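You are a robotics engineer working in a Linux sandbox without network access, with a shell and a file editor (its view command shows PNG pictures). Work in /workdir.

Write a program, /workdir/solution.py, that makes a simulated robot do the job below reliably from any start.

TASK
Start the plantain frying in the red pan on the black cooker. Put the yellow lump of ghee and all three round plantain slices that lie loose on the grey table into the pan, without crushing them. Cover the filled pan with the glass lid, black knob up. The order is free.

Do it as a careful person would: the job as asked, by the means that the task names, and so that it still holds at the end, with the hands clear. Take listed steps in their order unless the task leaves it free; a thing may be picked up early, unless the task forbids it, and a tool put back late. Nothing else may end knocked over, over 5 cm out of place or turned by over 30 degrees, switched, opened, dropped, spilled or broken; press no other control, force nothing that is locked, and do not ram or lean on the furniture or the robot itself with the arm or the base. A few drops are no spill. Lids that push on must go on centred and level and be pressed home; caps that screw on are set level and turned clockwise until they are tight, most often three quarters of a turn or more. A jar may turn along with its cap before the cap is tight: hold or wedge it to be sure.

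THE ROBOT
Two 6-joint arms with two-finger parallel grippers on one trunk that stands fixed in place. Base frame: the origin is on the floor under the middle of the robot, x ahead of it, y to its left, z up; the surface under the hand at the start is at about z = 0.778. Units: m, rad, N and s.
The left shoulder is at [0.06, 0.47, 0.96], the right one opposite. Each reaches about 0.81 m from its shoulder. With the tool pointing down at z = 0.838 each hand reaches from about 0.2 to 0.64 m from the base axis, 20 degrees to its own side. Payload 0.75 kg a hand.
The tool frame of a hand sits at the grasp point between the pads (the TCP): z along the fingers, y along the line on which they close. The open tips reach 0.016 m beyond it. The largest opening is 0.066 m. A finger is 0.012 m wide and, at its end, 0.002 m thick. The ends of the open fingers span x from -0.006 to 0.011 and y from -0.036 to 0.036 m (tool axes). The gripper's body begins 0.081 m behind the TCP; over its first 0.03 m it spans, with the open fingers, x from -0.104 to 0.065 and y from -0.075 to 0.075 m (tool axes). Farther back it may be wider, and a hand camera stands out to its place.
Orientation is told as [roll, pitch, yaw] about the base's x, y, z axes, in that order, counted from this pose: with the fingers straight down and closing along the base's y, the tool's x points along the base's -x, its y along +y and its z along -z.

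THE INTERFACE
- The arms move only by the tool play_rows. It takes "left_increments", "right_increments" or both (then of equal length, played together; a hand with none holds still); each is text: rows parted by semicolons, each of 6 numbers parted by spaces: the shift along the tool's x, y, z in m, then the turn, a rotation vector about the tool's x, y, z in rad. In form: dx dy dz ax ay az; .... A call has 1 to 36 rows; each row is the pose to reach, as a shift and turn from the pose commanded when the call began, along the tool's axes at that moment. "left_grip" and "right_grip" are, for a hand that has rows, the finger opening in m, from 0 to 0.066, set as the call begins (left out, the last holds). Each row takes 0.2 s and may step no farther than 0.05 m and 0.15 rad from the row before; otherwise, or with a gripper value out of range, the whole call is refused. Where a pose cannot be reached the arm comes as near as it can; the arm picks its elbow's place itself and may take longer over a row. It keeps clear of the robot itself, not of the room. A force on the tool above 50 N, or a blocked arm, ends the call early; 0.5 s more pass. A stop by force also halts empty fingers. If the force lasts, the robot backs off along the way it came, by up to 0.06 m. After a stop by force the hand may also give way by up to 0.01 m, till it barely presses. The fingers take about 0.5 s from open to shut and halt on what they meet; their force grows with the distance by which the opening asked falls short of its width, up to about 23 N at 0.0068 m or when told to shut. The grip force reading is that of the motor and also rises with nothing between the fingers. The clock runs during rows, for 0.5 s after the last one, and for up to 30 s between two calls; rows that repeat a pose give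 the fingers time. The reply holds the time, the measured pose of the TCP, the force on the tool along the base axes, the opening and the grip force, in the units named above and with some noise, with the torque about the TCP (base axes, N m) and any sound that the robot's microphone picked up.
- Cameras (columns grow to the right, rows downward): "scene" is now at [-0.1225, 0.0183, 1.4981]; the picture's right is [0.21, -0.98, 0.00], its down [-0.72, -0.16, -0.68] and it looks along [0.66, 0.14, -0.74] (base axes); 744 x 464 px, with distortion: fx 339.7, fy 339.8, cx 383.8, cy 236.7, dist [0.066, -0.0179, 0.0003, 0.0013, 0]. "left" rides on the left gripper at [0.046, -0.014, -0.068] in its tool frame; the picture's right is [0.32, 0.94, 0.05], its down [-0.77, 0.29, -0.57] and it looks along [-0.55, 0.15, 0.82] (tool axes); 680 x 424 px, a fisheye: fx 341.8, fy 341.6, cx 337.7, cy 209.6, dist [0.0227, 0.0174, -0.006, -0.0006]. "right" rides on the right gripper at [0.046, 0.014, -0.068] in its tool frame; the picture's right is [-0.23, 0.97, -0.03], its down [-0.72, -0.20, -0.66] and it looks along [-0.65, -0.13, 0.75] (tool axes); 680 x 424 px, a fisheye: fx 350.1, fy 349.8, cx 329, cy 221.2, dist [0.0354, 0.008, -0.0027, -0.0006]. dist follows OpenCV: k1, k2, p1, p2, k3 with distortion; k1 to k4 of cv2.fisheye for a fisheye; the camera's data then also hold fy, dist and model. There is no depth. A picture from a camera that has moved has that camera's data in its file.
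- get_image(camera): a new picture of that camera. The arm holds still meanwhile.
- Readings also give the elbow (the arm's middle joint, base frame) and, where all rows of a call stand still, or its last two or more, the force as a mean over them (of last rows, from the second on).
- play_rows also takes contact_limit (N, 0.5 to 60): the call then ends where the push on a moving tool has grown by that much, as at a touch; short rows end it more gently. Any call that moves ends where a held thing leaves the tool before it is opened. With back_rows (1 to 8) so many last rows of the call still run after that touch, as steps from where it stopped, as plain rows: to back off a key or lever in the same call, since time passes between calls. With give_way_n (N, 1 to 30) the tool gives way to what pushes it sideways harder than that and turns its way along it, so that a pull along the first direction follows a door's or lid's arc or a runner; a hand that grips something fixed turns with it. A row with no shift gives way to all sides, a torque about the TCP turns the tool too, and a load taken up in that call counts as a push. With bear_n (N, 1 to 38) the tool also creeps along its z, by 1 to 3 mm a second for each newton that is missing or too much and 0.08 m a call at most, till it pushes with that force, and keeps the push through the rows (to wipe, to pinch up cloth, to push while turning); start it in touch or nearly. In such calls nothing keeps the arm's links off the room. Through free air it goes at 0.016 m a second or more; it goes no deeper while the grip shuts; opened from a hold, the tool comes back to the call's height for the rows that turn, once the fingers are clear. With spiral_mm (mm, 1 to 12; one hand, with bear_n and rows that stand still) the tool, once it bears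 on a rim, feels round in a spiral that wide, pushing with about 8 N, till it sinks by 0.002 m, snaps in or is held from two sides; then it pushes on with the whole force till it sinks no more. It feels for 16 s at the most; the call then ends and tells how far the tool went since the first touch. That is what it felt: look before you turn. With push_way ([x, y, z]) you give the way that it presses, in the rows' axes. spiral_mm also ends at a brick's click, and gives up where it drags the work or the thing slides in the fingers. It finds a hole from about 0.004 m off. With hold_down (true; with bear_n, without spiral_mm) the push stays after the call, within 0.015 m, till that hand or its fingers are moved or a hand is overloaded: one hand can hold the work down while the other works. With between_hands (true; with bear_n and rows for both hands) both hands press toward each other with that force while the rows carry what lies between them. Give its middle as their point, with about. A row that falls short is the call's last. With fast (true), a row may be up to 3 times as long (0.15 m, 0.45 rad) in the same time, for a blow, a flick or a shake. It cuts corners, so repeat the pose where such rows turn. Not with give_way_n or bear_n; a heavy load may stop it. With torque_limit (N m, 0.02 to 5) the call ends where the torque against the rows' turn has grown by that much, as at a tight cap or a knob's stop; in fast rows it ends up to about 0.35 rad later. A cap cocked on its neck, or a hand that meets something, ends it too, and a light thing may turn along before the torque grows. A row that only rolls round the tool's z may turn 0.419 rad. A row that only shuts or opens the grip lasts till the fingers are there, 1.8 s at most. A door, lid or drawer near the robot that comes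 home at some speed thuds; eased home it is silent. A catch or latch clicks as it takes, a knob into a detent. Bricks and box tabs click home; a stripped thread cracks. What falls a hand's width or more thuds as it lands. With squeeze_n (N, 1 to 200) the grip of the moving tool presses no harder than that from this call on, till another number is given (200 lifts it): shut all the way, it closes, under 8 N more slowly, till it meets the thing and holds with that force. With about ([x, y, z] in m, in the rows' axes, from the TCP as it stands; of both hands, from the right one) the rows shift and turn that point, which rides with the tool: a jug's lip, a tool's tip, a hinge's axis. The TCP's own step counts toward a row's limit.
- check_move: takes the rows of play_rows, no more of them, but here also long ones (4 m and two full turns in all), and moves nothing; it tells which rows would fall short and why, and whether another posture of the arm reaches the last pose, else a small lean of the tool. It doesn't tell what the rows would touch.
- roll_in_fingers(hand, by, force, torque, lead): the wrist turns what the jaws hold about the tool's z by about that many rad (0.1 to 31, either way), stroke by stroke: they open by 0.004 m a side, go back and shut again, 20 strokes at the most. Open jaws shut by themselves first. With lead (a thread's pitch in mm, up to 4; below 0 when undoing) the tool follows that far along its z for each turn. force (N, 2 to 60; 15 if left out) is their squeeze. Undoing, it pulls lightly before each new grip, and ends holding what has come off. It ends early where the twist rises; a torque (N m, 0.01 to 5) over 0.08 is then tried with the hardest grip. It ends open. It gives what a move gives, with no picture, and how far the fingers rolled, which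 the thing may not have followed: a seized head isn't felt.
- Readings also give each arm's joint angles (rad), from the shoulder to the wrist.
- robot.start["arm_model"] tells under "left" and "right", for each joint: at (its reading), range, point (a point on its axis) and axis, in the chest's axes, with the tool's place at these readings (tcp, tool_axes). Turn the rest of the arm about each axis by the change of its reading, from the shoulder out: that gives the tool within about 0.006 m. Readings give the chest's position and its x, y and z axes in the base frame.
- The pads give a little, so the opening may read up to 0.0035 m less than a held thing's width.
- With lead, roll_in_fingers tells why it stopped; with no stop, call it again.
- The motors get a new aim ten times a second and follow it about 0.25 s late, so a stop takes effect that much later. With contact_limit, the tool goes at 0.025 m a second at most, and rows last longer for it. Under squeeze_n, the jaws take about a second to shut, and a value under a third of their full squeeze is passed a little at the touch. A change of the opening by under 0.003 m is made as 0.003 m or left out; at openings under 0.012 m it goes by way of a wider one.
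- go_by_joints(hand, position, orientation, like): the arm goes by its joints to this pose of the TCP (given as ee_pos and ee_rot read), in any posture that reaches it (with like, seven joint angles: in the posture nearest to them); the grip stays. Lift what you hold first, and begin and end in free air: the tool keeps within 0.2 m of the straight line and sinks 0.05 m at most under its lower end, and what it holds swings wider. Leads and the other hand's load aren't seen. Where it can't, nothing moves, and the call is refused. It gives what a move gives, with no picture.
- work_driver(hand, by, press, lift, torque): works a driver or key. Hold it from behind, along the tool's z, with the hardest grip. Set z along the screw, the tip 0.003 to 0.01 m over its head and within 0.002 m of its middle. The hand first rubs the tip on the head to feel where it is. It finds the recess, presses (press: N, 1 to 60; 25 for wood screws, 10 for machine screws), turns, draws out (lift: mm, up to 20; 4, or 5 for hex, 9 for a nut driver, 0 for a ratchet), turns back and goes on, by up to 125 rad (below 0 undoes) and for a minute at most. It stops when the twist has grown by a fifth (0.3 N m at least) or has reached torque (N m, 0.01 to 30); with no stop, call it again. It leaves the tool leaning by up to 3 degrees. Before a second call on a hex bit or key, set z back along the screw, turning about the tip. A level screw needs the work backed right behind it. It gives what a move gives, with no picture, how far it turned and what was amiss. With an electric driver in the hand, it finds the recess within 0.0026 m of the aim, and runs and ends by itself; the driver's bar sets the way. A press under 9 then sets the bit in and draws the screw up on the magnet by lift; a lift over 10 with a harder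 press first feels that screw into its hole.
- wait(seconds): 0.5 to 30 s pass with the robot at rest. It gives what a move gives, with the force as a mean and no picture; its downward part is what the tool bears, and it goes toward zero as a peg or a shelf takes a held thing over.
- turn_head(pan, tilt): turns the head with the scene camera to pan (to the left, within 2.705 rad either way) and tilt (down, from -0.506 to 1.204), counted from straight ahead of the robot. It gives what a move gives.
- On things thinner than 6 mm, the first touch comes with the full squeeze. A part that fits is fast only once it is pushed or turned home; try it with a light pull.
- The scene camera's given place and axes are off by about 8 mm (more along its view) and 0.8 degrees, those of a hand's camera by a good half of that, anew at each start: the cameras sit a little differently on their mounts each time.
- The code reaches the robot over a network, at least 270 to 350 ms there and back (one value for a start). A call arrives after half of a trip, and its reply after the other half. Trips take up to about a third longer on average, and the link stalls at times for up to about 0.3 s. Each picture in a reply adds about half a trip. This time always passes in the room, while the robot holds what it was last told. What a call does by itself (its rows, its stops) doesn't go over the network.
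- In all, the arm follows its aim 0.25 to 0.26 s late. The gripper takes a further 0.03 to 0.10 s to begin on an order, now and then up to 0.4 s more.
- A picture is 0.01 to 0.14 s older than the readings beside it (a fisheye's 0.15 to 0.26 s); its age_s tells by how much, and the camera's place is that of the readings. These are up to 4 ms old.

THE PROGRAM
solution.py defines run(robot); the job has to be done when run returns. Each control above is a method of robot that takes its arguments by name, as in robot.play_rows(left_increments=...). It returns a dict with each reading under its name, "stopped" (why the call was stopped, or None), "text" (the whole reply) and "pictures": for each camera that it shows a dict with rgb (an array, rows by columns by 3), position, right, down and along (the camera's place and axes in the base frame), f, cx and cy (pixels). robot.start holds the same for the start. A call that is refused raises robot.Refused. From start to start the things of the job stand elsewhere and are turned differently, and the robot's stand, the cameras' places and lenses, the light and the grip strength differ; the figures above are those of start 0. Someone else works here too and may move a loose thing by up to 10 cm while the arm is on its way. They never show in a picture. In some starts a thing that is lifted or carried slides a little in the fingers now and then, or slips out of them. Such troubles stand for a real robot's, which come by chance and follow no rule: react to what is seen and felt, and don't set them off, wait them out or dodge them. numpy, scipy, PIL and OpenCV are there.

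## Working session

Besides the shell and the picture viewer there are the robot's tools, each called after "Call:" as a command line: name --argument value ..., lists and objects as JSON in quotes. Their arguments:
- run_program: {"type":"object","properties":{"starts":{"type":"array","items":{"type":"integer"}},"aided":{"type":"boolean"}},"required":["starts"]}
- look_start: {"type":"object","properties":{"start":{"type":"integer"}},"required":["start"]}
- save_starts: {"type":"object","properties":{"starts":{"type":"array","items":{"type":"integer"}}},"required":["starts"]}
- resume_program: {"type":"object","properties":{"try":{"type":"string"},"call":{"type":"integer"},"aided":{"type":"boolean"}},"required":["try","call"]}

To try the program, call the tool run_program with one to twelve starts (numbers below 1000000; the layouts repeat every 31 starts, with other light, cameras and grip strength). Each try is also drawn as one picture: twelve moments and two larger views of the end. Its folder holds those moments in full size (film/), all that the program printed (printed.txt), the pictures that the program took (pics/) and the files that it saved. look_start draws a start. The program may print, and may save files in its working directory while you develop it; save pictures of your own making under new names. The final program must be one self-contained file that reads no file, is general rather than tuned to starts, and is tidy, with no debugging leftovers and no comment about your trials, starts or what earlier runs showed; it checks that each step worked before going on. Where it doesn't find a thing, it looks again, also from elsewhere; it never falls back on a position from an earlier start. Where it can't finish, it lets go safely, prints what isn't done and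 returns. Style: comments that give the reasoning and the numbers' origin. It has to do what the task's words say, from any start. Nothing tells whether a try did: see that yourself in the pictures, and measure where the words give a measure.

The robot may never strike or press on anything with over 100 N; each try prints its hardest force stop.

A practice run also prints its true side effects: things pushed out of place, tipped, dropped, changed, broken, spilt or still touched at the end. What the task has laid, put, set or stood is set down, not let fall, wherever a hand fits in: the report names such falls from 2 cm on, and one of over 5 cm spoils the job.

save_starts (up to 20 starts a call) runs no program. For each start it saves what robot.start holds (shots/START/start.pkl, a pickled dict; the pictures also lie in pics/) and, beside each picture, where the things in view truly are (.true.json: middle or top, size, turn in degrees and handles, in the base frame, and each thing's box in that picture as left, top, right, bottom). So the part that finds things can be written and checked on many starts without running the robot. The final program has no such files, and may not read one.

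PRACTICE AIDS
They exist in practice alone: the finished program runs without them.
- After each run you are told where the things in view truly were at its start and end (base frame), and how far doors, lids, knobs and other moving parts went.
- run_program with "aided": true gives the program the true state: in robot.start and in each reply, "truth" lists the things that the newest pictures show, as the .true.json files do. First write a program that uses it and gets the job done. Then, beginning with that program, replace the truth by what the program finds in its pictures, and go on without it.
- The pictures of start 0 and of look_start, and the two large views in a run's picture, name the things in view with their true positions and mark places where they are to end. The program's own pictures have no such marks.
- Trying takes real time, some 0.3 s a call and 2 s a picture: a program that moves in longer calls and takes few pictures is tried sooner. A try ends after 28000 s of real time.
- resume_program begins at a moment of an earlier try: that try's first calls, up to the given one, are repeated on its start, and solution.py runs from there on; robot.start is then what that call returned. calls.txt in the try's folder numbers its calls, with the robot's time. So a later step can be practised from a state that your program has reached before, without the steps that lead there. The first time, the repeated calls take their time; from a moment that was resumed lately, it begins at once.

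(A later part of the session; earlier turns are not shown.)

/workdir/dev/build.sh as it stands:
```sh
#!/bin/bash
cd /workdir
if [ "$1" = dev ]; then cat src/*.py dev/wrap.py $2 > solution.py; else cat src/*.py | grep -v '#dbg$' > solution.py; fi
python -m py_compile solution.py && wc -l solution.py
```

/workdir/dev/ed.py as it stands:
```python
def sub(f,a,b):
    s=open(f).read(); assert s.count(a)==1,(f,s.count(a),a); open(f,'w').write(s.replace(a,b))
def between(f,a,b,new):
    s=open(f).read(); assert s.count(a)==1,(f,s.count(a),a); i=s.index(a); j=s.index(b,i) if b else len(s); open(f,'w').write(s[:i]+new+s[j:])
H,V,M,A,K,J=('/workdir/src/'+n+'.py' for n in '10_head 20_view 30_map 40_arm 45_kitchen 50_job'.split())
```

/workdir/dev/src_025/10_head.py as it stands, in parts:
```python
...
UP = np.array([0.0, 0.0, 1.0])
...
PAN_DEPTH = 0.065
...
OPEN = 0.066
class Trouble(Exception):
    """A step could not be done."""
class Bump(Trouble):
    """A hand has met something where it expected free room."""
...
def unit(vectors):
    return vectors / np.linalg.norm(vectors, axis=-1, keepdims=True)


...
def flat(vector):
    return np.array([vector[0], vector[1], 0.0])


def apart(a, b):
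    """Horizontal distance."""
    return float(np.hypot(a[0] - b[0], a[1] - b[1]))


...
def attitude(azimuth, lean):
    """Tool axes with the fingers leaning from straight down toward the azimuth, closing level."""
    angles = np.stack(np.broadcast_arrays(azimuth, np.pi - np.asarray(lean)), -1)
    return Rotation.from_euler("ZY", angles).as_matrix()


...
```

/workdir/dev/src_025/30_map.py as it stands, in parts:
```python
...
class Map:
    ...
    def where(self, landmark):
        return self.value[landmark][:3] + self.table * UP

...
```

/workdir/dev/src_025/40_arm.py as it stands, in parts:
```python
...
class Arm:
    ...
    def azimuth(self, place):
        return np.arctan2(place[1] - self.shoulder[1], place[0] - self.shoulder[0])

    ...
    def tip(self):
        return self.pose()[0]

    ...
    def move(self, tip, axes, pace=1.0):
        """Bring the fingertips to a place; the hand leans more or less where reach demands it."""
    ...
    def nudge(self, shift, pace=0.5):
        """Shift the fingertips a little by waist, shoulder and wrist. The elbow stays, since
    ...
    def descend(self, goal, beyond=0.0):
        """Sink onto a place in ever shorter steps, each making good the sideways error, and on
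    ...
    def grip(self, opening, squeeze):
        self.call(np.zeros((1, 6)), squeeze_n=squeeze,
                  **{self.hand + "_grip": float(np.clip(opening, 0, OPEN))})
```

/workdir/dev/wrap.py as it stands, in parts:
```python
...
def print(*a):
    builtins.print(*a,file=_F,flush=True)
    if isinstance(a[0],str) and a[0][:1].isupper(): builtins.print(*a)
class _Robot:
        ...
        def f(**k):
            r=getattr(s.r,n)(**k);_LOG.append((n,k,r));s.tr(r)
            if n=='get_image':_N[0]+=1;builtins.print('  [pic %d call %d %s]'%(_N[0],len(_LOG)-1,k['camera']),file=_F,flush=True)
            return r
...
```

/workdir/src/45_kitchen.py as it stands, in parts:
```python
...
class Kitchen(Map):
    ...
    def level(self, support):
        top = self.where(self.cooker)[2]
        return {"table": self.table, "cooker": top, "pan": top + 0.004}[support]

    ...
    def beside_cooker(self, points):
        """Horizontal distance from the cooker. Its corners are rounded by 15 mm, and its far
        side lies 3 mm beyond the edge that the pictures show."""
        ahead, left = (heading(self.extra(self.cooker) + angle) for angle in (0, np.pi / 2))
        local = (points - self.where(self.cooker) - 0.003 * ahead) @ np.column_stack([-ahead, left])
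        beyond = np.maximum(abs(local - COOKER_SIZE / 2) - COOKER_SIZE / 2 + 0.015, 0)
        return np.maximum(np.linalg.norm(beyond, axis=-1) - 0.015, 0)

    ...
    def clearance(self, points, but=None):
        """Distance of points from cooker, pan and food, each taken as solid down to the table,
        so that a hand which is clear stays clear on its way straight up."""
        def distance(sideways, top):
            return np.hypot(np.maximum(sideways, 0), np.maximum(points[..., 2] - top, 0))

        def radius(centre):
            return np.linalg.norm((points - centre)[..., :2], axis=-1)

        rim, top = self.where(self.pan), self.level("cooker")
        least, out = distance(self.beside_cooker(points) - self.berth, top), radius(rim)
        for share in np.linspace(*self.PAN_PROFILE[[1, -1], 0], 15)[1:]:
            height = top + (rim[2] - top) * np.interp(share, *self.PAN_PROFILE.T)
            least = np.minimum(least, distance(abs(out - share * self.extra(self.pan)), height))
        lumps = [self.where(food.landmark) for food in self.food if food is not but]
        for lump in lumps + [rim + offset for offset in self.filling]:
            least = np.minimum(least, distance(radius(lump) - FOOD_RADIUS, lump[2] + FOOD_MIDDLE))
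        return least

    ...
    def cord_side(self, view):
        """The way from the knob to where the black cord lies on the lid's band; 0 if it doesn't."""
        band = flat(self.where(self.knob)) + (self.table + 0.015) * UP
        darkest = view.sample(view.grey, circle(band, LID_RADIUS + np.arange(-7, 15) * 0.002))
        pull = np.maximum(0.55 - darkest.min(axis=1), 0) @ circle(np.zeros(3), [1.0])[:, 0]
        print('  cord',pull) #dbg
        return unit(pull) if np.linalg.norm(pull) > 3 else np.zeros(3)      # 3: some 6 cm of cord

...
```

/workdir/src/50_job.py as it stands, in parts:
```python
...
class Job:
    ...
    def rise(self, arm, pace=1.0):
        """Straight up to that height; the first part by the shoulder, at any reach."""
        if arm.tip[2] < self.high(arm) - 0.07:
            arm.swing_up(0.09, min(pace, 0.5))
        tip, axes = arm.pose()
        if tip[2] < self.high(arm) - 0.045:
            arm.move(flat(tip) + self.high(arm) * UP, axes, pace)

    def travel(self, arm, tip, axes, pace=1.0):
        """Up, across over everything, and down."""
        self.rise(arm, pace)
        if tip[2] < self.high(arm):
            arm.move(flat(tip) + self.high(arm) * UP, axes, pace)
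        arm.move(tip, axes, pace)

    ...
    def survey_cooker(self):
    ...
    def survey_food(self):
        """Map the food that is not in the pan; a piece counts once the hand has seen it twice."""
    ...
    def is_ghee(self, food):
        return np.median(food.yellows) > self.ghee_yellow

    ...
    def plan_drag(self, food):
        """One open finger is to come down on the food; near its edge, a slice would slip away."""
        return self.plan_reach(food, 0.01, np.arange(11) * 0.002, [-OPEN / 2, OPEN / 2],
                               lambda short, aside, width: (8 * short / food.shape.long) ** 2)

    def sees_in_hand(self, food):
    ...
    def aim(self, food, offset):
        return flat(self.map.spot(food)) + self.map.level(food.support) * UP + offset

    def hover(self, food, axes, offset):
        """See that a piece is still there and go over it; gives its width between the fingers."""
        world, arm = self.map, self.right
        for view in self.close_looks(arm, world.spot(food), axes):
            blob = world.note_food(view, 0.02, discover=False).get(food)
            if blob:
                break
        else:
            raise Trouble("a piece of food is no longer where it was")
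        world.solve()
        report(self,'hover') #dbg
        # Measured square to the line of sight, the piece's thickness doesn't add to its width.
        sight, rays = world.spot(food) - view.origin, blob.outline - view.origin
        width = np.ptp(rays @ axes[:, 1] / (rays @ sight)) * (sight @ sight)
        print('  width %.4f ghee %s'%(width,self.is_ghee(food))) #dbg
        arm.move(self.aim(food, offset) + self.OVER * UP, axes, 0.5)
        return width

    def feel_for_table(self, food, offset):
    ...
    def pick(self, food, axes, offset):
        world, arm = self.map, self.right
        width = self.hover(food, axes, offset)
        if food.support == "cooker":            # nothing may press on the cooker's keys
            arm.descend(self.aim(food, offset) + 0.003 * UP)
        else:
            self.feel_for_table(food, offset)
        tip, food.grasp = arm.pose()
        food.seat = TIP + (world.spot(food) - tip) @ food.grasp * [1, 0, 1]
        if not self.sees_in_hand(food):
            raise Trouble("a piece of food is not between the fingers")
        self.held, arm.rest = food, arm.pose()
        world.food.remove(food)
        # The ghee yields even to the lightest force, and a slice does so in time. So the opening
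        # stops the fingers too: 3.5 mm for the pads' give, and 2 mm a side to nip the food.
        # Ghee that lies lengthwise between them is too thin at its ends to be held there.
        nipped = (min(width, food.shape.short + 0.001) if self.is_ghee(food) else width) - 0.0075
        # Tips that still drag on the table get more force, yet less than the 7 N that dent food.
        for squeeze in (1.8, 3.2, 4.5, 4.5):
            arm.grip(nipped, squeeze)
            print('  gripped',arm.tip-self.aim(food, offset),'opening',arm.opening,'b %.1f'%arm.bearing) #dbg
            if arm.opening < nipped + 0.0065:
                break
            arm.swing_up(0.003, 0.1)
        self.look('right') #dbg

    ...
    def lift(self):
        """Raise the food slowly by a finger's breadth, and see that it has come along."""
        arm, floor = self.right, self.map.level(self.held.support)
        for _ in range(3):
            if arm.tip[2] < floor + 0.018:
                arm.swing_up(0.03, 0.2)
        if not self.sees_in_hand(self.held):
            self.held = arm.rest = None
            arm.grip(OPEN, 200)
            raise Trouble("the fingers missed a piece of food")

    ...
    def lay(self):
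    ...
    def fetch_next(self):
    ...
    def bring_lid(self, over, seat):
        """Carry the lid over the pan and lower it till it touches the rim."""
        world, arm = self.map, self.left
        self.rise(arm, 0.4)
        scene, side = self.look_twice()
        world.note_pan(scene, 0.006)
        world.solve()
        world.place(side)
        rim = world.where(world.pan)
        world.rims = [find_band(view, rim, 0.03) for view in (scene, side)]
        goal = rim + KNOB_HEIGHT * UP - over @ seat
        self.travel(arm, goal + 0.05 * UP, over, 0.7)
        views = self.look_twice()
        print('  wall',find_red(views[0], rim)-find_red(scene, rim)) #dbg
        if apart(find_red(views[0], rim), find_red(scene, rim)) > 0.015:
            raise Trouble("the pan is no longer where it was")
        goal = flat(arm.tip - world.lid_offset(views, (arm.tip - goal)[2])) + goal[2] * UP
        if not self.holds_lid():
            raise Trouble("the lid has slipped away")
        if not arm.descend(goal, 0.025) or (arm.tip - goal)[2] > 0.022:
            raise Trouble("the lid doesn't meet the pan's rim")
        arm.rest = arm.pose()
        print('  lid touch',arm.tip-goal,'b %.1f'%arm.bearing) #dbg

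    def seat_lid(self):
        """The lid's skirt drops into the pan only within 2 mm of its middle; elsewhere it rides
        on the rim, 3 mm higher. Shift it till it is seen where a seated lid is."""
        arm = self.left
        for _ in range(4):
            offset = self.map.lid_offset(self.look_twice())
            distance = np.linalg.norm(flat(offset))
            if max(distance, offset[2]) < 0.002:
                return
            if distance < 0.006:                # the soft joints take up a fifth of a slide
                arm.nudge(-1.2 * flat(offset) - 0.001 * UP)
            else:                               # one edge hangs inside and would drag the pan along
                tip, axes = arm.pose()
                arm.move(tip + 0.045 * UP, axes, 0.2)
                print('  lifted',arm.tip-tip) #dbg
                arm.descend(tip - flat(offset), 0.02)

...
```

View /workdir/dev/m1.png

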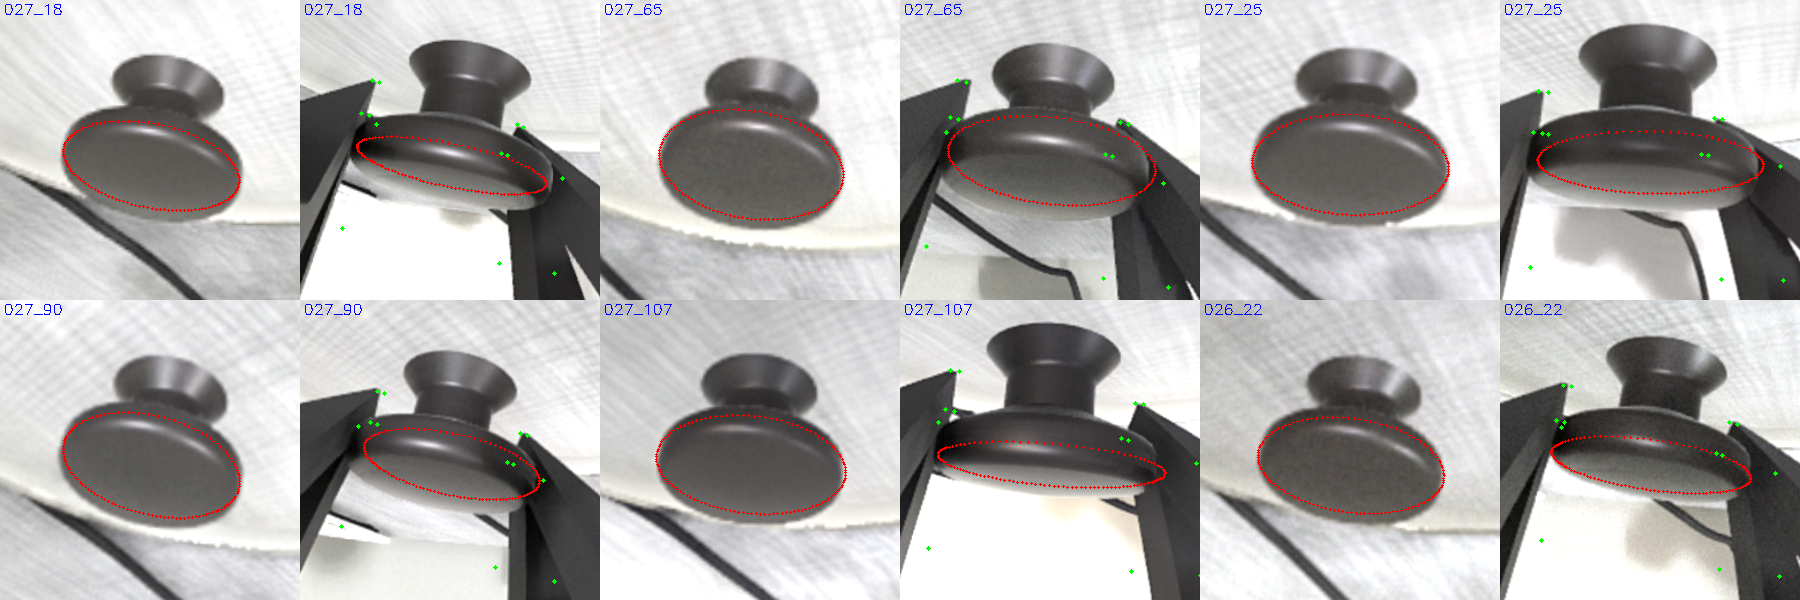

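```bash
cd /workdir/dev; python - <<'EOF'
from ed import *
sub(K,'''        least, out = distance(self.beside_cooker(points) - self.berth, top), radius(rim)
        for share in np.linspace(*self.PAN_PROFILE[[1, -1], 0], 15)[1:]:
''','''        least, out = distance(self.beside_cooker(points) - self.berth, top), radius(rim)
        shares = np.linspace(*self.PAN_PROFILE[[1, -1], 0], 15)[1:]
        if but and but.support == "cooker":     # there the hand has to feel for the handles instead
            least, shares = np.inf, shares[shares < 1.1]
        for share in shares:
''')
sub(K,"np.linalg.norm(pull) > 3 else np.zeros(3)      # 3: some 6 cm of cord","np.linalg.norm(pull) > 1 else np.zeros(3)      # 1: some 2 cm of cord")
sub(J,'''        arm.move(self.aim(food, offset) + self.OVER * UP, axes, 0.5)
        return width
''','''        height = self.OVER + PAN_DEPTH * (food.support == "cooker")
        arm.move(self.aim(food, offset) + height * UP, axes, 0.5)
        return width
''')
sub(J,'''        if food.support == "cooker":            # nothing may press on the cooker's keys
            arm.descend(self.aim(food, offset) + 0.003 * UP)
        else:
''','''        if food.support == "cooker":            # in short steps, and not right down onto its keys
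            for height in np.arange(0.093, 0.0, -0.01):
                if arm.descend(self.aim(food, offset) + height * UP) and height > 0.01:
                    raise Bump("something stops the hand above the cooker")
        else:
''')
sub(J,'''        """One open finger is to come down on the food; near its edge, a slice would slip away."""
''','''        """One open finger is to come down on the food; near its edge, a slice would slip away."""
        if food.support == "cooker":
            raise Trouble("a piece of food lies too near the pan")
''')
sub(J,'''        for _ in range(3):
            if arm.tip[2] < floor + 0.018:
''','''        for _ in range(3):
            # A nipped slice pushes back with 2 N. One that doesn't is narrower than it looked.
            if not self.is_ghee(self.held) and self.reading["right_grasp_force"] < 1.4:
                arm.grip(arm.opening - 0.004, 2.2)
            if arm.tip[2] < floor + 0.018:
''')
sub(J,"self.travel(arm, goal + 0.05 * UP, over, 0.7)","self.travel(arm, goal + 0.06 * UP, over, 0.7)   # the laden arm sags by up to 4.5 cm")
sub(J,'''            if max(distance, offset[2]) < 0.002:
                return
            if distance < 0.006:                # the soft joints take up a fifth of a slide
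                arm.nudge(-1.2 * flat(offset) - 0.001 * UP)
''','''            if distance < 0.004 and offset[2] < 0.001:
                return
            if distance < 0.006:                # the soft joints take up 1.5 mm of a slide
                arm.nudge(-(distance + 0.0015) * unit(flat(offset)) - 0.001 * UP)
''')
EOF
cat > droptest.py <<'EOF'

def _run(robot):
    job=Job(robot);job.survey_cooker();job.survey_food();world,arm=job.map,job.right
    job.fetch_next()
    with contextlib.suppress(Trouble): job.lift()
    with contextlib.suppress(Trouble): job.rise(arm,.6)
    pan=world.where(world.pan);r={0:.145,1:.165,2:.135}[int(_T['red kadai pan']['centre'][0]*1000+.5)%3]
    spot=flat(pan)+r*unit(flat(arm.tip-pan))+(world.level('cooker')+.11)*UP
    with contextlib.suppress(Trouble): job.travel(arm,spot,attitude(arm.azimuth(spot),.3),.6)
    job.held=arm.rest=None;job.lost+=1;arm.grip(OPEN,200);world.food=[];print('Dropped at',r,spot)
    for i in range(3):
        try:
            if not job.held:
                job.survey_food();world.food=[f for f in world.food if f.support=='cooker'];print('On cooker',[apart(world.where(f.landmark),pan) for f in world.food])
                job.fetch_next()
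            job.lay();print('Laid');break
        except Trouble as t: print('Trouble',t)
EOF
cd ..; dev/build.sh dev dev/droptest.py
```

```text
1750 solution.py
```

Call:
run_program --starts '[26,29]' --aided true

```text
start 26: the program ran to its end; ended at 170 s after 123 calls; force stops 0; side effects: none; picture: runs/028_start26/film.png
truly, at the start (base frame, m): ghee lump middle [0.647, -0.17, 0.789]; red kadai pan middle [0.396, 0.004, 0.886], turned 1.0 degrees; plantain slice middle [0.651, -0.25, 0.786]; plantain slice middle [0.631, -0.322, 0.787]; plantain slice middle [0.706, -0.206, 0.786]; glass pan lid middle [0.401, 0.372, 0.811], turned -39.0 degrees; lock key middle [0.323, -0.179, 0.84], slid to -0.0 (shut 0.0, open 0.001); timer key middle [0.348, -0.178, 0.84], slid to -0.0 (shut 0.0, open 0.001); down key middle [0.371, -0.177, 0.84], slid to -0.0 (shut 0.0, open 0.001); induction cooker middle [0.418, -0.02, 0.811], turned 2.0 degrees; up key middle [0.485, -0.173, 0.84], slid to -0.0 (shut 0.0, open 0.001); induction cooker cord middle [0.29, 0.449, 0.808]
truly, at the end (base frame, m): ghee lump middle [0.647, -0.17, 0.789]; red kadai pan middle [0.396, 0.004, 0.886], turned 1.0 degrees; plantain slice middle [0.651, -0.25, 0.786]; plantain slice middle [0.375, -0.035, 0.851]; plantain slice middle [0.706, -0.206, 0.786]; glass pan lid middle [0.401, 0.372, 0.811], turned -39.0 degrees; induction cooker middle [0.418, -0.02, 0.811], turned 2.0 degrees; down key middle [0.371, -0.177, 0.84], slid to -0.0 (shut 0.0, open 0.001); timer key middle [0.348, -0.178, 0.84], slid to -0.0 (shut 0.0, open 0.001); lock key middle [0.323, -0.179, 0.84], slid to -0.0 (shut 0.0, open 0.001); up key middle [0.485, -0.173, 0.84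], slid to -0.0 (shut 0.0, open 0.001); menu key middle [0.509, -0.172, 0.84], slid to -0.0 (shut 0.0, open 0.001); power key middle [0.535, -0.171, 0.84], slid to -0.0 (shut 0.0, open 0.001); induction cooker cord middle [0.29, 0.449, 0.808]; socket switch middle [0.364, 0.794, 0.971], turned to 8.0 degrees (shut -8.0, open 8.0); induction cooker plug middle [0.438, 0.795, 0.971], turned 2.0 degrees
truly, parts that move: lock key slides from 0 (shut) to 1 (open) mm: -0 at the start, -0 to -0 on the way, -0 at the end; timer key slides from 0 (shut) to 1 (open) mm: -0 at the start, -0 to -0 on the way, -0 at the end; down key slides from 0 (shut) to 1 (open) mm: -0 at the start, -0 to -0 on the way, -0 at the end; up key slides from 0 (shut) to 1 (open) mm: -0 at the start, -0 to -0 on the way, -0 at the end; socket switch turns from -8 (shut) to 8 (open) degrees: 8 at the start, 8 to 8 on the way, 8 at the end; menu key slides from 0 (shut) to 1 (open) mm: -0 at the start, -0 to -0 on the way, -0 at the end; power key slides from 0 (shut) to 1 (open) mm: -0 at the start, -0 to -0 on the way, -0 at the end
Dropped at 0.145 [ 0.4979 -0.1182  0.9495]
On cooker [0.16417354940314596]
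Laid

start 29: the program ran to its end; ended at 165 s after 117 calls; force stops 0; side effects: none; picture: runs/028_start29/film.png
truly, at the start (base frame, m): ghee lump middle [0.619, -0.216, 0.78]; red kadai pan middle [0.385, -0.057, 0.877], turned -85.0 degrees; plantain slice middle [0.616, -0.296, 0.776]; plantain slice middle [0.59, -0.366, 0.778]; plantain slice middle [0.674, -0.257, 0.776]; glass pan lid middle [0.363, 0.332, 0.802], turned -9.0 degrees; lock key middle [0.296, -0.197, 0.83], slid to -0.0 (shut 0.0, open 0.001); timer key middle [0.321, -0.198, 0.83], slid to -0.0 (shut 0.0, open 0.001); down key middle [0.344, -0.199, 0.83], slid to -0.0 (shut 0.0, open 0.001); menu key middle [0.481, -0.206, 0.83], slid to -0.0 (shut 0.0, open 0.001); induction cooker middle [0.404, -0.046, 0.801], turned -3.0 degrees; power key middle [0.507, -0.207, 0.83], slid to -0.0 (shut 0.0, open 0.001)
truly, at the end (base frame, m): ghee lump middle [0.619, -0.216, 0.78]; red kadai pan middle [0.385, -0.057, 0.877], turned -85.0 degrees; plantain slice middle [0.616, -0.296, 0.776]; plantain slice middle [0.381, -0.103, 0.842]; plantain slice middle [0.674, -0.257, 0.776]; glass pan lid middle [0.363, 0.332, 0.802], turned -9.0 degrees; down key middle [0.344, -0.199, 0.83], slid to -0.0 (shut 0.0, open 0.001); timer key middle [0.321, -0.198, 0.83], slid to -0.0 (shut 0.0, open 0.001); lock key middle [0.296, -0.197, 0.83], slid to -0.0 (shut 0.0, open 0.001); induction cooker middle [0.404, -0.046, 0.801], turned -3.0 degrees; up key middle [0.457, -0.204, 0.83], slid to -0.0 (shut 0.0, open 0.001); menu key middle [0.481, -0.206, 0.83], slid to -0.0 (shut 0.0, open 0.001); power key middle [0.507, -0.207, 0.83], slid to -0.0 (shut 0.0, open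 0.001); socket switch middle [0.422, 0.77, 0.961], turned to 8.0 degrees (shut -8.0, open 8.0); induction cooker plug middle [0.495, 0.764, 0.961], turned -3.0 degrees; induction cooker cord middle [0.456, 0.429, 0.79]
truly, parts that move: lock key slides from 0 (shut) to 1 (open) mm: -0 at the start, -0 to -0 on the way, -0 at the end; timer key slides from 0 (shut) to 1 (open) mm: -0 at the start, -0 to -0 on the way, -0 at the end; down key slides from 0 (shut) to 1 (open) mm: -0 at the start, -0 to -0 on the way, -0 at the end; menu key slides from 0 (shut) to 1 (open) mm: -0 at the start, -0 to -0 on the way, -0 at the end; power key slides from 0 (shut) to 1 (open) mm: -0 at the start, -0 to -0 on the way, -0 at the end; socket switch turns from -8 (shut) to 8 (open) degrees: 8 at the start, 8 to 8 on the way, 8 at the end; up key slides from 0 (shut) to 1 (open) mm: -0 at the start, -0 to -0 on the way, -0 at the end
Dropped at 0.165 [ 0.4889 -0.1787  0.9391]
On cooker [0.15427372301081585]
Laid
```

```bash
cd /workdir && cat dev/build.sh && wc -l src/*.py && cat src/10_head.py src/20_view.py
```

```text
#!/bin/bash
cd /workdir
if [ "$1" = dev ]; then cat src/*.py dev/wrap.py $2 > solution.py; else cat src/*.py | grep -v '#dbg$' > solution.py; fi
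python -m py_compile solution.py && wc -l solution.py
  105 src/10_head.py
  333 src/20_view.py
  140 src/30_map.py
  209 src/40_arm.py
  245 src/45_kitchen.py
  659 src/50_job.py
 1691 total
"""Put the ghee and the plantain slices into the pan and cover it with the lid.

The right hand moves the food, the left hand the lid. The arms' readings are some degrees
off, so all pictures go into one least-squares map that holds the things' places together
with the cameras' errors. Each thing is looked at again just before it is touched, and each
step is checked in a picture afterwards. Units: m, rad and N, in the base frame.
"""
import contextlib
import itertools

import cv2
import numpy as np
from scipy import ndimage
from scipy.spatial.transform import Rotation

UP = np.array([0.0, 0.0, 1.0])
DOWN = np.diag([-1.0, 1.0, -1.0])       # the tool's axes at roll = pitch = yaw = 0

# Usual sizes of the things. They only start the search; the map measures them anew.
TABLE_Z = 0.778
COOKER_HEIGHT = 0.06
COOKER_SIZE = np.array([0.31, 0.38])
PAN_DEPTH = 0.065
PAN_RADIUS = 0.118                      # inner edge of the steel rim
LID_RADIUS = 0.119                      # middle of the lid's steel band
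LID_RISE = 0.004                        # height of that band over the rim, with the lid seated
KNOB_HEIGHT = 0.055                     # middle of the knob's cap over the lid's foot
KNOB_WIDTH = 0.042
FOOD_MIDDLE = 0.006                     # half the thickness of a slice or of the ghee
FOOD_RADIUS = 0.022
PIECES = 4                              # the ghee and three slices

# The hand, in tool axes.
TIP = np.array([0.003, 0.0, 0.016])     # midway between the fingers' ends
TIP_HALF_WIDTH = 0.005
OPEN = 0.066


class Trouble(Exception):
    """A step could not be done."""


class Bump(Trouble):
    """A hand has met something where it expected free room."""


# ---------------------------------------------------------------- geometry

def unit(vectors):
    return vectors / np.linalg.norm(vectors, axis=-1, keepdims=True)


def turn(vector):
    """Rotation matrix of a rotation vector."""
    return cv2.Rodrigues(np.asarray(vector, float))[0]


def turn_vector(matrix):
    return Rotation.from_matrix(matrix).as_rotvec()


def heading(angle):
    return np.array([np.cos(angle), np.sin(angle), 0.0])


def flat(vector):
    return np.array([vector[0], vector[1], 0.0])


def apart(a, b):
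    """Horizontal distance."""
    return float(np.hypot(a[0] - b[0], a[1] - b[1]))


def on_table(places):
    """Whether places lie in the part of the room where the table is sought."""
    return (places[..., 0] > 0.2) & (places[..., 0] < 1.0) & (abs(places[..., 1]) < 0.7)


def attitude(azimuth, lean):
    """Tool axes with the fingers leaning from straight down toward the azimuth, closing level."""
    angles = np.stack(np.broadcast_arrays(azimuth, np.pi - np.asarray(lean)), -1)
    return Rotation.from_euler("ZY", angles).as_matrix()


def combinations(*ranges):
    return [grid.ravel() for grid in np.meshgrid(*ranges)]


def read_pose(reading, hand):
    axes = Rotation.from_euler("xyz", reading[hand + "_ee_rot"]).as_matrix() @ DOWN
    return np.array(reading[hand + "_ee_pos"], float), axes


def finger_outline(side, opening):
    """Corners of one finger's cross-sections, from its end to its root."""
    # z, middle in x, half width in x, thickness in y, as the hand's silhouette shows them.
    sections = [(0.016, 0.003, 0.005, 0.002), (-0.014, 0.001, 0.014, 0.016),
                (-0.026, 0.001, 0.019, 0.020), (-0.038, 0.0, 0.023, 0.024),
                (-0.048, 0.0, 0.028, 0.025), (-0.068, 0.0, 0.021, 0.026)]
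    return np.array([[x + sign * half, side * (opening / 2 + depth), z]
                     for z, x, half, thickness in sections
                     for sign in (1, -1) for depth in (thickness, 0.0)])


# ---------------------------------------------------------------- pictures

class View:
    """A picture, freed of its colour cast, with its camera's lens and place."""

    def __init__(self, camera, picture, reading):
        self.camera = camera
        self.lens = np.array([[picture["f"], 0, picture["cx"]],
                              [0, picture.get("fy", picture["f"]), picture["cy"]], [0, 0, 1.0]])
        self.distortion = np.array(picture.get("dist", np.zeros(5)), float)
        self.fisheye = picture.get("model") == "fisheye"
        axes = np.column_stack([picture["right"], picture["down"], picture["along"]])
        self.told = np.array(picture["position"], float), Rotation.from_matrix(axes).as_matrix()
        self.origin, self.axes = self.told      # Map.place corrects these
        if camera != "scene":
            self.tool = read_pose(reading, camera)
            self.opening = reading[camera + "_gripper_width"]

        # The table is grey and makes up most of the light pixels in its direction: scale it to 1.
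        rgb = picture["rgb"].astype(np.float32)
        rows, columns = np.mgrid[:rgb.shape[0]:6, :rgb.shape[1]:6].reshape(2, -1)
        places = self.on_level(self.rays(np.column_stack([columns, rows])), TABLE_Z)
        sample = rgb[rows, columns]
        light = sample.min(axis=1) >= 0.5 * np.percentile(sample.min(axis=1), 95)
        table = light & on_table(places)
        self.rgb = rgb / np.median(sample[table if table.sum() > 150 else light], axis=0)
        self.grey = self.rgb.mean(axis=2)
        self.free = np.ones(self.grey.shape, np.float32)    # 0 where a finger hides the room

    def pixels(self, local):
        """Pixels of points given in the camera's own axes."""
        x, y, z = np.moveaxis(local, -1, 0)
        k = self.distortion
        if self.fisheye:
            r = np.hypot(x, y) + 1e-12
            t = np.minimum(np.arctan2(r, z), 1.5)
            scale = t * np.polyval([k[3], k[2], k[1], k[0], 1], t * t) / r
            u, v = x * scale, y * scale
        else:
            x, y = x / z, y / z
            s = x * x + y * y
            scale = np.polyval([k[4], k[1], k[0], 1], np.minimum(s, 2.5))
            u = x * scale + 2 * k[2] * x * y + k[3] * (s + 2 * x * x)
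            v = y * scale + 2 * k[3] * x * y + k[2] * (s + 2 * y * y)
        return np.stack([u, v], -1) * self.lens.diagonal()[:2] + self.lens[:2, 2]

    def rays(self, pixels):
        """Unit rays through pixels, in the camera's own axes."""
        undistort = cv2.fisheye.undistortPoints if self.fisheye else cv2.undistortPoints
        ideal = undistort(np.array(pixels, float).reshape(-1, 1, 2), self.lens, self.distortion)
        return unit(np.column_stack([ideal[:, 0], np.ones(len(ideal))]))

    def rays_to(self, points):
        return unit((np.asarray(points) - self.origin) @ self.axes)

    def on_level(self, rays, z):
        """Where rays meet the level plane at height z."""
        ways = rays @ self.axes.T
        return self.origin + ways * (z - self.origin[2]) / np.minimum(ways[..., 2:], -0.02)

    def sample(self, image, points):
        """An image's values at a two-dimensional array of places; 0 outside the picture."""
        return cv2.remap(image, self.pixels(self.rays_to(points)).astype(np.float32), None,
                         cv2.INTER_LINEAR)

    def sees(self, points):
        return self.sample(self.free, points) > 0.99

    def finger_pixels(self, side):
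        position, axes = self.true_tool
        return self.pixels(self.rays_to(position + finger_outline(side, self.opening) @ axes.T))

    def mask_fingers(self):
        self.free[:] = 1
        for side in (1, -1):
            corners = np.rint(self.finger_pixels(side)).astype(np.int32)
            for i in range(0, len(corners) - 4, 4):
                cv2.fillConvexPoly(self.free, cv2.convexHull(corners[i:i + 8]), 0)
        self.free = cv2.erode(self.free, np.ones((9, 9), np.uint8))


def level_grid(centre, half, step, yaw=0.0):
    """Square grid of places round a centre; sampling a view there gives a plan view."""
    ticks = np.arange(-round(half / step), round(half / step) + 1) * step
    return (centre + ticks[:, None, None] * heading(yaw)
            + ticks[None, :, None] * heading(yaw + np.pi / 2))


def patches(mask, least):
    """The connected parts of a mask that have at least so many pixels."""
    count, labels, stats, _ = cv2.connectedComponentsWithStats(mask.astype(np.uint8))
    return [labels == i for i in range(1, count) if stats[i, cv2.CC_STAT_AREA] >= least]


def outline_of(patch):
    contours, _ = cv2.findContours(patch.astype(np.uint8), cv2.RETR_EXTERNAL,
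                                   cv2.CHAIN_APPROX_NONE)
    return max(contours, key=len)[:, 0]


class Blob:
    """A yellow patch of a picture, measured as a flat thing on the surface behind it."""

    def __init__(self, view, patch, yellow, surface):
        hull = cv2.convexHull(outline_of(patch))
        filled = cv2.fillConvexPoly(np.zeros(patch.shape, np.uint8), hull, 1)
        rays = view.rays(outline_of(filled))
        self.support, level = surface(view, rays.mean(axis=0))
        self.outline = view.on_level(rays, level + FOOD_MIDDLE)
        middle = self.outline.mean(axis=0)
        m = cv2.moments((1000 * (self.outline - middle)[:, :2]).astype(np.float32))
        area = max(m["m00"], 1.0)
        self.centre = middle + np.array([m["m10"], m["m01"], 0.0]) / area / 1000
        spread = np.linalg.eigvalsh([[m["mu20"], m["mu11"]], [m["mu11"], m["mu02"]]]) / area
        self.short, self.long = 4 * np.sqrt(np.maximum(spread, 0.01)) / 1000    # as an ellipse
        self.ray = view.rays_to(self.centre)
        self.steepness = unit(view.origin - self.centre)[2]
        self.yellow = np.percentile(yellow[patch], 75)
        self.solid = patch.sum() / filled.sum()

        # Loose food has only grey or black round it, unlike a part of a jar or a nut in a bowl.
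        around = (self.centre + 1.45 * (self.outline - self.centre))[None]
        self.alone = np.percentile(view.sample(yellow, around), 70) < 0.03 + 0.1 * self.yellow
        # On the table, black right beside it is the cooker or the pan, which may hide a part.
        cut = self.support == "table" and (
            (view.sample(view.grey, around) < 0.3) & view.sees(around)).mean() > 0.12
        grown = cv2.dilate(filled, np.ones((5, 5), np.uint8)) > 0
        self.whole = not cut and view.free[grown].all() and grown[1:-1, 1:-1].sum() == grown.sum()

    def is_lump(self):
        """Whether it has a slice's or the ghee's size and their plump, convex shape."""
        return (self.short > 0.024 and self.long < min(1.9 * self.short, 0.072) and self.solid > 0.8
                and self.alone)


def yellowness(view):
    """Lack of blue as a share of the brightness: under 0.06 for the table, 0.1 to 0.5 for a
    slice and more for the ghee. Red, green and dark things count as 0."""
    red, green, blue = cv2.split(cv2.GaussianBlur(view.rgb, (0, 0), 1.0))
    bright = (red + green) / 2
    share = (bright - blue) / np.maximum(bright, 0.7)
    return share * ((green > 0.55 * red) & (green < 1.25 * red) & (bright > 0.4))


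def find_food(view, surface):
    """Yellow blobs no larger than a lump of food; surface names what a ray meets, and its level."""
    yellow = yellowness(view)
    blobs = []
    for patch in patches(yellow > 0.065, 15):
        # A blurred edge truly lies about where the colour has fallen to half.
        cores = patches(patch & (yellow > 0.45 * np.percentile(yellow[patch], 75)), 15)
        blobs += [Blob(view, core, yellow, surface) for core in cores]
    return [blob for blob in blobs
            if blob.long < 0.1 and blob.short > 0.01 and blob.yellow > 0.085
            and on_table(blob.centre)]


def find_knobs(view, guess, span):
    """Middles and widths of round black blobs of the knob's size with light all round them."""
    step = span / 300
    grid = level_grid(guess, span, step)
    dark = (view.sample(cv2.GaussianBlur(view.grey, (0, 0), 0.8), grid) < 0.58) & view.sees(grid)
    # A disc of half the knob's width fits neither into the cord nor into the pan's handles.
    disc = cv2.getStructuringElement(cv2.MORPH_ELLIPSE, (int(KNOB_WIDTH / 2 / step) | 1,) * 2)
    knobs = []
    for patch in patches(cv2.morphologyEx(dark.astype(np.uint8), cv2.MORPH_OPEN, disc), disc.size):
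        places = grid[patch]
        sight = unit(places.mean(axis=0) - view.origin)
        away = unit(flat(sight))
        across = np.cross(UP, away)
        width, length = np.ptp(places @ across), np.ptp(places @ away)
        # The neck shows on the near side, so go by the far edge. The cap's edge is rounded
        # by 5 mm, which a slanting view draws out.
        far = (places @ away).max() - 0.005 * (1 / -sight[2] - 1)
        centre = ((far - width / 2) * away + ((places @ across).min() + width / 2) * across
                  + guess[2] * UP)
        around = circle(centre, np.array([1.4 * width]))
        seen = view.sees(around)
        if (0.7 < width / KNOB_WIDTH < 1.35 and 0.75 < length / width < 3
                and view.sees(circle(centre, np.array([0.6 * width]))).all()
                and seen.mean() > 0.4 and (view.sample(view.grey, around)[seen] > 0.6).mean() > 0.7):
            knobs.append((centre, width))
    return knobs


ANGLES = np.linspace(0, 2 * np.pi, 120, endpoint=False)


def circle(centre, radii):
    """Places on level circles, as an array of angles by radii."""
    ways = np.column_stack([np.cos(ANGLES), np.sin(ANGLES), np.zeros_like(ANGLES)])
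    return centre + ways[:, None, :] * np.asarray(radii)[..., None]


def brightening(view, lines):
    """On each line of places, where dark turns to light, and whether it does so clearly."""
    values = np.minimum(view.sample(view.grey, lines), 0.9)
    slope = ndimage.gaussian_filter1d(values, 1.5, axis=1, order=1, mode="nearest")
    rows, best = np.arange(len(lines)), slope.argmax(axis=1)
    last = lines.shape[1] - 1
    before = values[rows, np.maximum(best - 8, 0)]
    after = ndimage.maximum_filter1d(values, 9, axis=1)[rows, np.minimum(best + 4, last)]
    clear = ((after - before > 0.13) & (before < 0.55) & (best > 1) & (best < last - 1)
             & view.sees(lines).all(axis=1))
    return lines[rows, best], clear


def search_ring(view, guess, radii, span):
    """Centre and radius of the bright ring round a dark disc that fits the picture best."""
    step = 0.002
    grid = level_grid(guess, span + max(radii) + 0.01, step)
    plan = np.minimum(view.sample(view.grey, grid), 0.6)
    seen = cv2.erode(view.sees(grid).astype(np.uint8), np.ones((7, 7), np.uint8))
    slopes = [ndimage.gaussian_filter(plan, 1.0, order=order) * seen for order in ((1, 0), (0, 1))]
    strength = np.maximum(np.hypot(*slopes), 0.03)          # every clear edge counts alike
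    near = np.linalg.norm(grid - guess, axis=2) <= span
    best = (-1.0, guess, radii[0])
    for radius in radii:
        offsets = level_grid(np.zeros(3), radius + 0.008, step)
        distance = np.linalg.norm(offsets, axis=2) + 1e-9
        band = np.exp(-0.5 * ((distance - radius + step) / step) ** 2)
        score = sum(cv2.filter2D(slopes[i] / strength, -1, band * offsets[..., i] / distance)
                    for i in (0, 1)) / band.sum() * near
        if score.max() > best[0]:
            best = (score.max(), grid.reshape(-1, 3)[score.argmax()], radius)
    return best[1:]


def trace_ring(view, centre, radius, slack):
    """Places on the inner edge of a bright ring that lies within slack of a circle."""
    # Second harmonics allow for the oval that a slightly tilted camera makes of a circle.
    basis = np.column_stack([np.ones_like(ANGLES), np.cos(ANGLES), np.sin(ANGLES),
                             np.cos(2 * ANGLES), np.sin(2 * ANGLES)])
    shape = np.zeros(5)
    for window in (slack, 0.005):
        offsets = np.arange(-window, window, 0.0005)
        places, clear = brightening(view, circle(centre, radius + (basis @ shape)[:, None] + offsets))
        excess = np.linalg.norm(places - centre, axis=1) - radius
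        for scale in np.geomspace(window, 0.001, 8):
            weighted = basis.T * clear / (1 + ((excess - basis @ shape) / scale) ** 2) ** 2
            shape = np.linalg.solve(weighted @ basis + np.diag([0.01, 0.01, 0.01, 0.3, 0.3]),
                                    weighted @ excess)
    return places[clear & (abs(excess - basis @ shape) < 0.0015)]


def fit_circle(places):
    terms = np.column_stack([2 * places[:, :2], np.ones(len(places))])
    x, y, rest = np.linalg.lstsq(terms, (places[:, :2] ** 2).sum(axis=1), rcond=None)[0]
    return np.array([x, y, places[0, 2]]), np.sqrt(rest + x * x + y * y)


def find_band(view, guess, span):
    """Centre of the pan's rim or of the lid's steel band, as a narrow light ring at that level."""
    step = 0.001
    grid = level_grid(guess, span + LID_RADIUS + 0.02, step)
    # In blue, the pan's red wall is dark too. The top-hat keeps what is under 23 mm wide.
    disc = cv2.getStructuringElement(cv2.MORPH_ELLIPSE, (23, 23))
    narrow = cv2.morphologyEx(view.sample(view.rgb[..., 2].copy(), grid), cv2.MORPH_TOPHAT, disc)
    scores = []
    for radius in LID_RADIUS * np.linspace(0.98, 1.02, 5):
        distance = np.linalg.norm(level_grid(np.zeros(3), radius + 0.01, step), axis=2)
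        band = np.exp(-0.5 * ((distance - radius) / 0.003) ** 2)
        scores.append(cv2.filter2D(np.minimum(narrow, 0.6), -1, band / band.sum())
                      * (np.linalg.norm(grid - guess, axis=2) <= span))
    score = max(scores, key=np.max)
    peak = np.maximum(score - 0.95 * score.max(), 1e-12)
    return np.tensordot(peak, grid, 2) / peak.sum()


def find_red(view, guess):
    """Middle of what is red near a place, which is the pan's outer wall."""
    grid = level_grid(guess, 0.26, 0.002)
    red, green, blue = cv2.split(view.sample(view.rgb, grid))
    weight = ((red > 1.8 * np.maximum(green, blue)) & (red > 0.25)) + 1e-9
    return np.tensordot(weight, grid, 2) / weight.sum()


def trace_edge(view, start, along, outward, length, slack, skew):
    """Places on a straight edge, dark within and light outward, within slack and skew of a line."""
    steps = np.arange(0.0, length, 0.004)
    lines = (start + steps[:, None, None] * along
             + np.arange(-slack, slack, 0.0005)[None, :, None] * outward)
    # Several short windows, so that another edge or a finger nearby doesn't hide this one.
    found = [brightening(view, lines[:, i:i + 40]) for i in range(0, lines.shape[1] - 39, 20)]
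    places = np.concatenate([places[clear] for places, clear in found])
    if len(places):     # print on the cooker is bright too, but only the table stays bright
        beyond = places[:, None] + np.linspace(0.004, 0.014, 6)[:, None] * outward
        places = places[view.sample(view.grey, beyond).min(axis=1) > 0.45]
    _, first = np.unique(np.round(places / 0.001), axis=0, return_index=True)
    places = places[first]
    best = places[:0]
    for slant in np.arange(-skew, skew, 0.008) if len(places) else ():
        offset = (places - start) @ (outward + slant * along)
        agree = abs(offset[:, None] - offset) < 0.0013
        if agree.sum(axis=1).max() > len(best):
            best = places[agree[agree.sum(axis=1).argmax()]]
    return best


def find_fingertip(view, grey, side):
    """Pixel of an open finger's outer tip; None unless it stands out against a light ground."""
    rows, columns = np.indices(grey.shape)

    def disc(centre, radius):
        return np.hypot(columns - centre[0], rows - centre[1]) < radius

    outline = view.finger_pixels(side)
    guess, root = outline[0], outline[8:12].mean(axis=0)
    near = disc(guess, 65)                      # the mount's error is up to 45 pixels
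    dark = grey < np.percentile(grey[near], [5, 70]).mean()
    parts = patches(near & dark, 200)
    if not parts:
        return None
    edge = outline_of(max(parts, key=np.sum))
    # The tip is the corner that juts out between the finger's back and its blunt end.
    way = unit(unit(guess - root) + unit(guess - outline[3]))
    tip = edge[(edge @ way).argmax()]
    wedge = all(0.12 < dark[disc(tip, radius)].mean() < 0.42 for radius in (12, 25))
    clear = not dark[disc(tip + 14 * way, 10)].any()
    return tip if wedge and clear and np.linalg.norm(tip - guess) < 45 else None


def find_clinging(view):
    """The side of the open finger from which ghee hangs, or 0. So near the lens it is 75 pixels
    wide, while food in the pan below is under 50."""
    depth = ndimage.distance_transform_edt(yellowness(view) > 0.25)
    for side in (1, -1):
        column, row = view.finger_pixels(side)[0]
        if (np.linalg.norm(np.argwhere(depth > 30) - [row, column], axis=1) < 80).any():
            return side
    return 0
```

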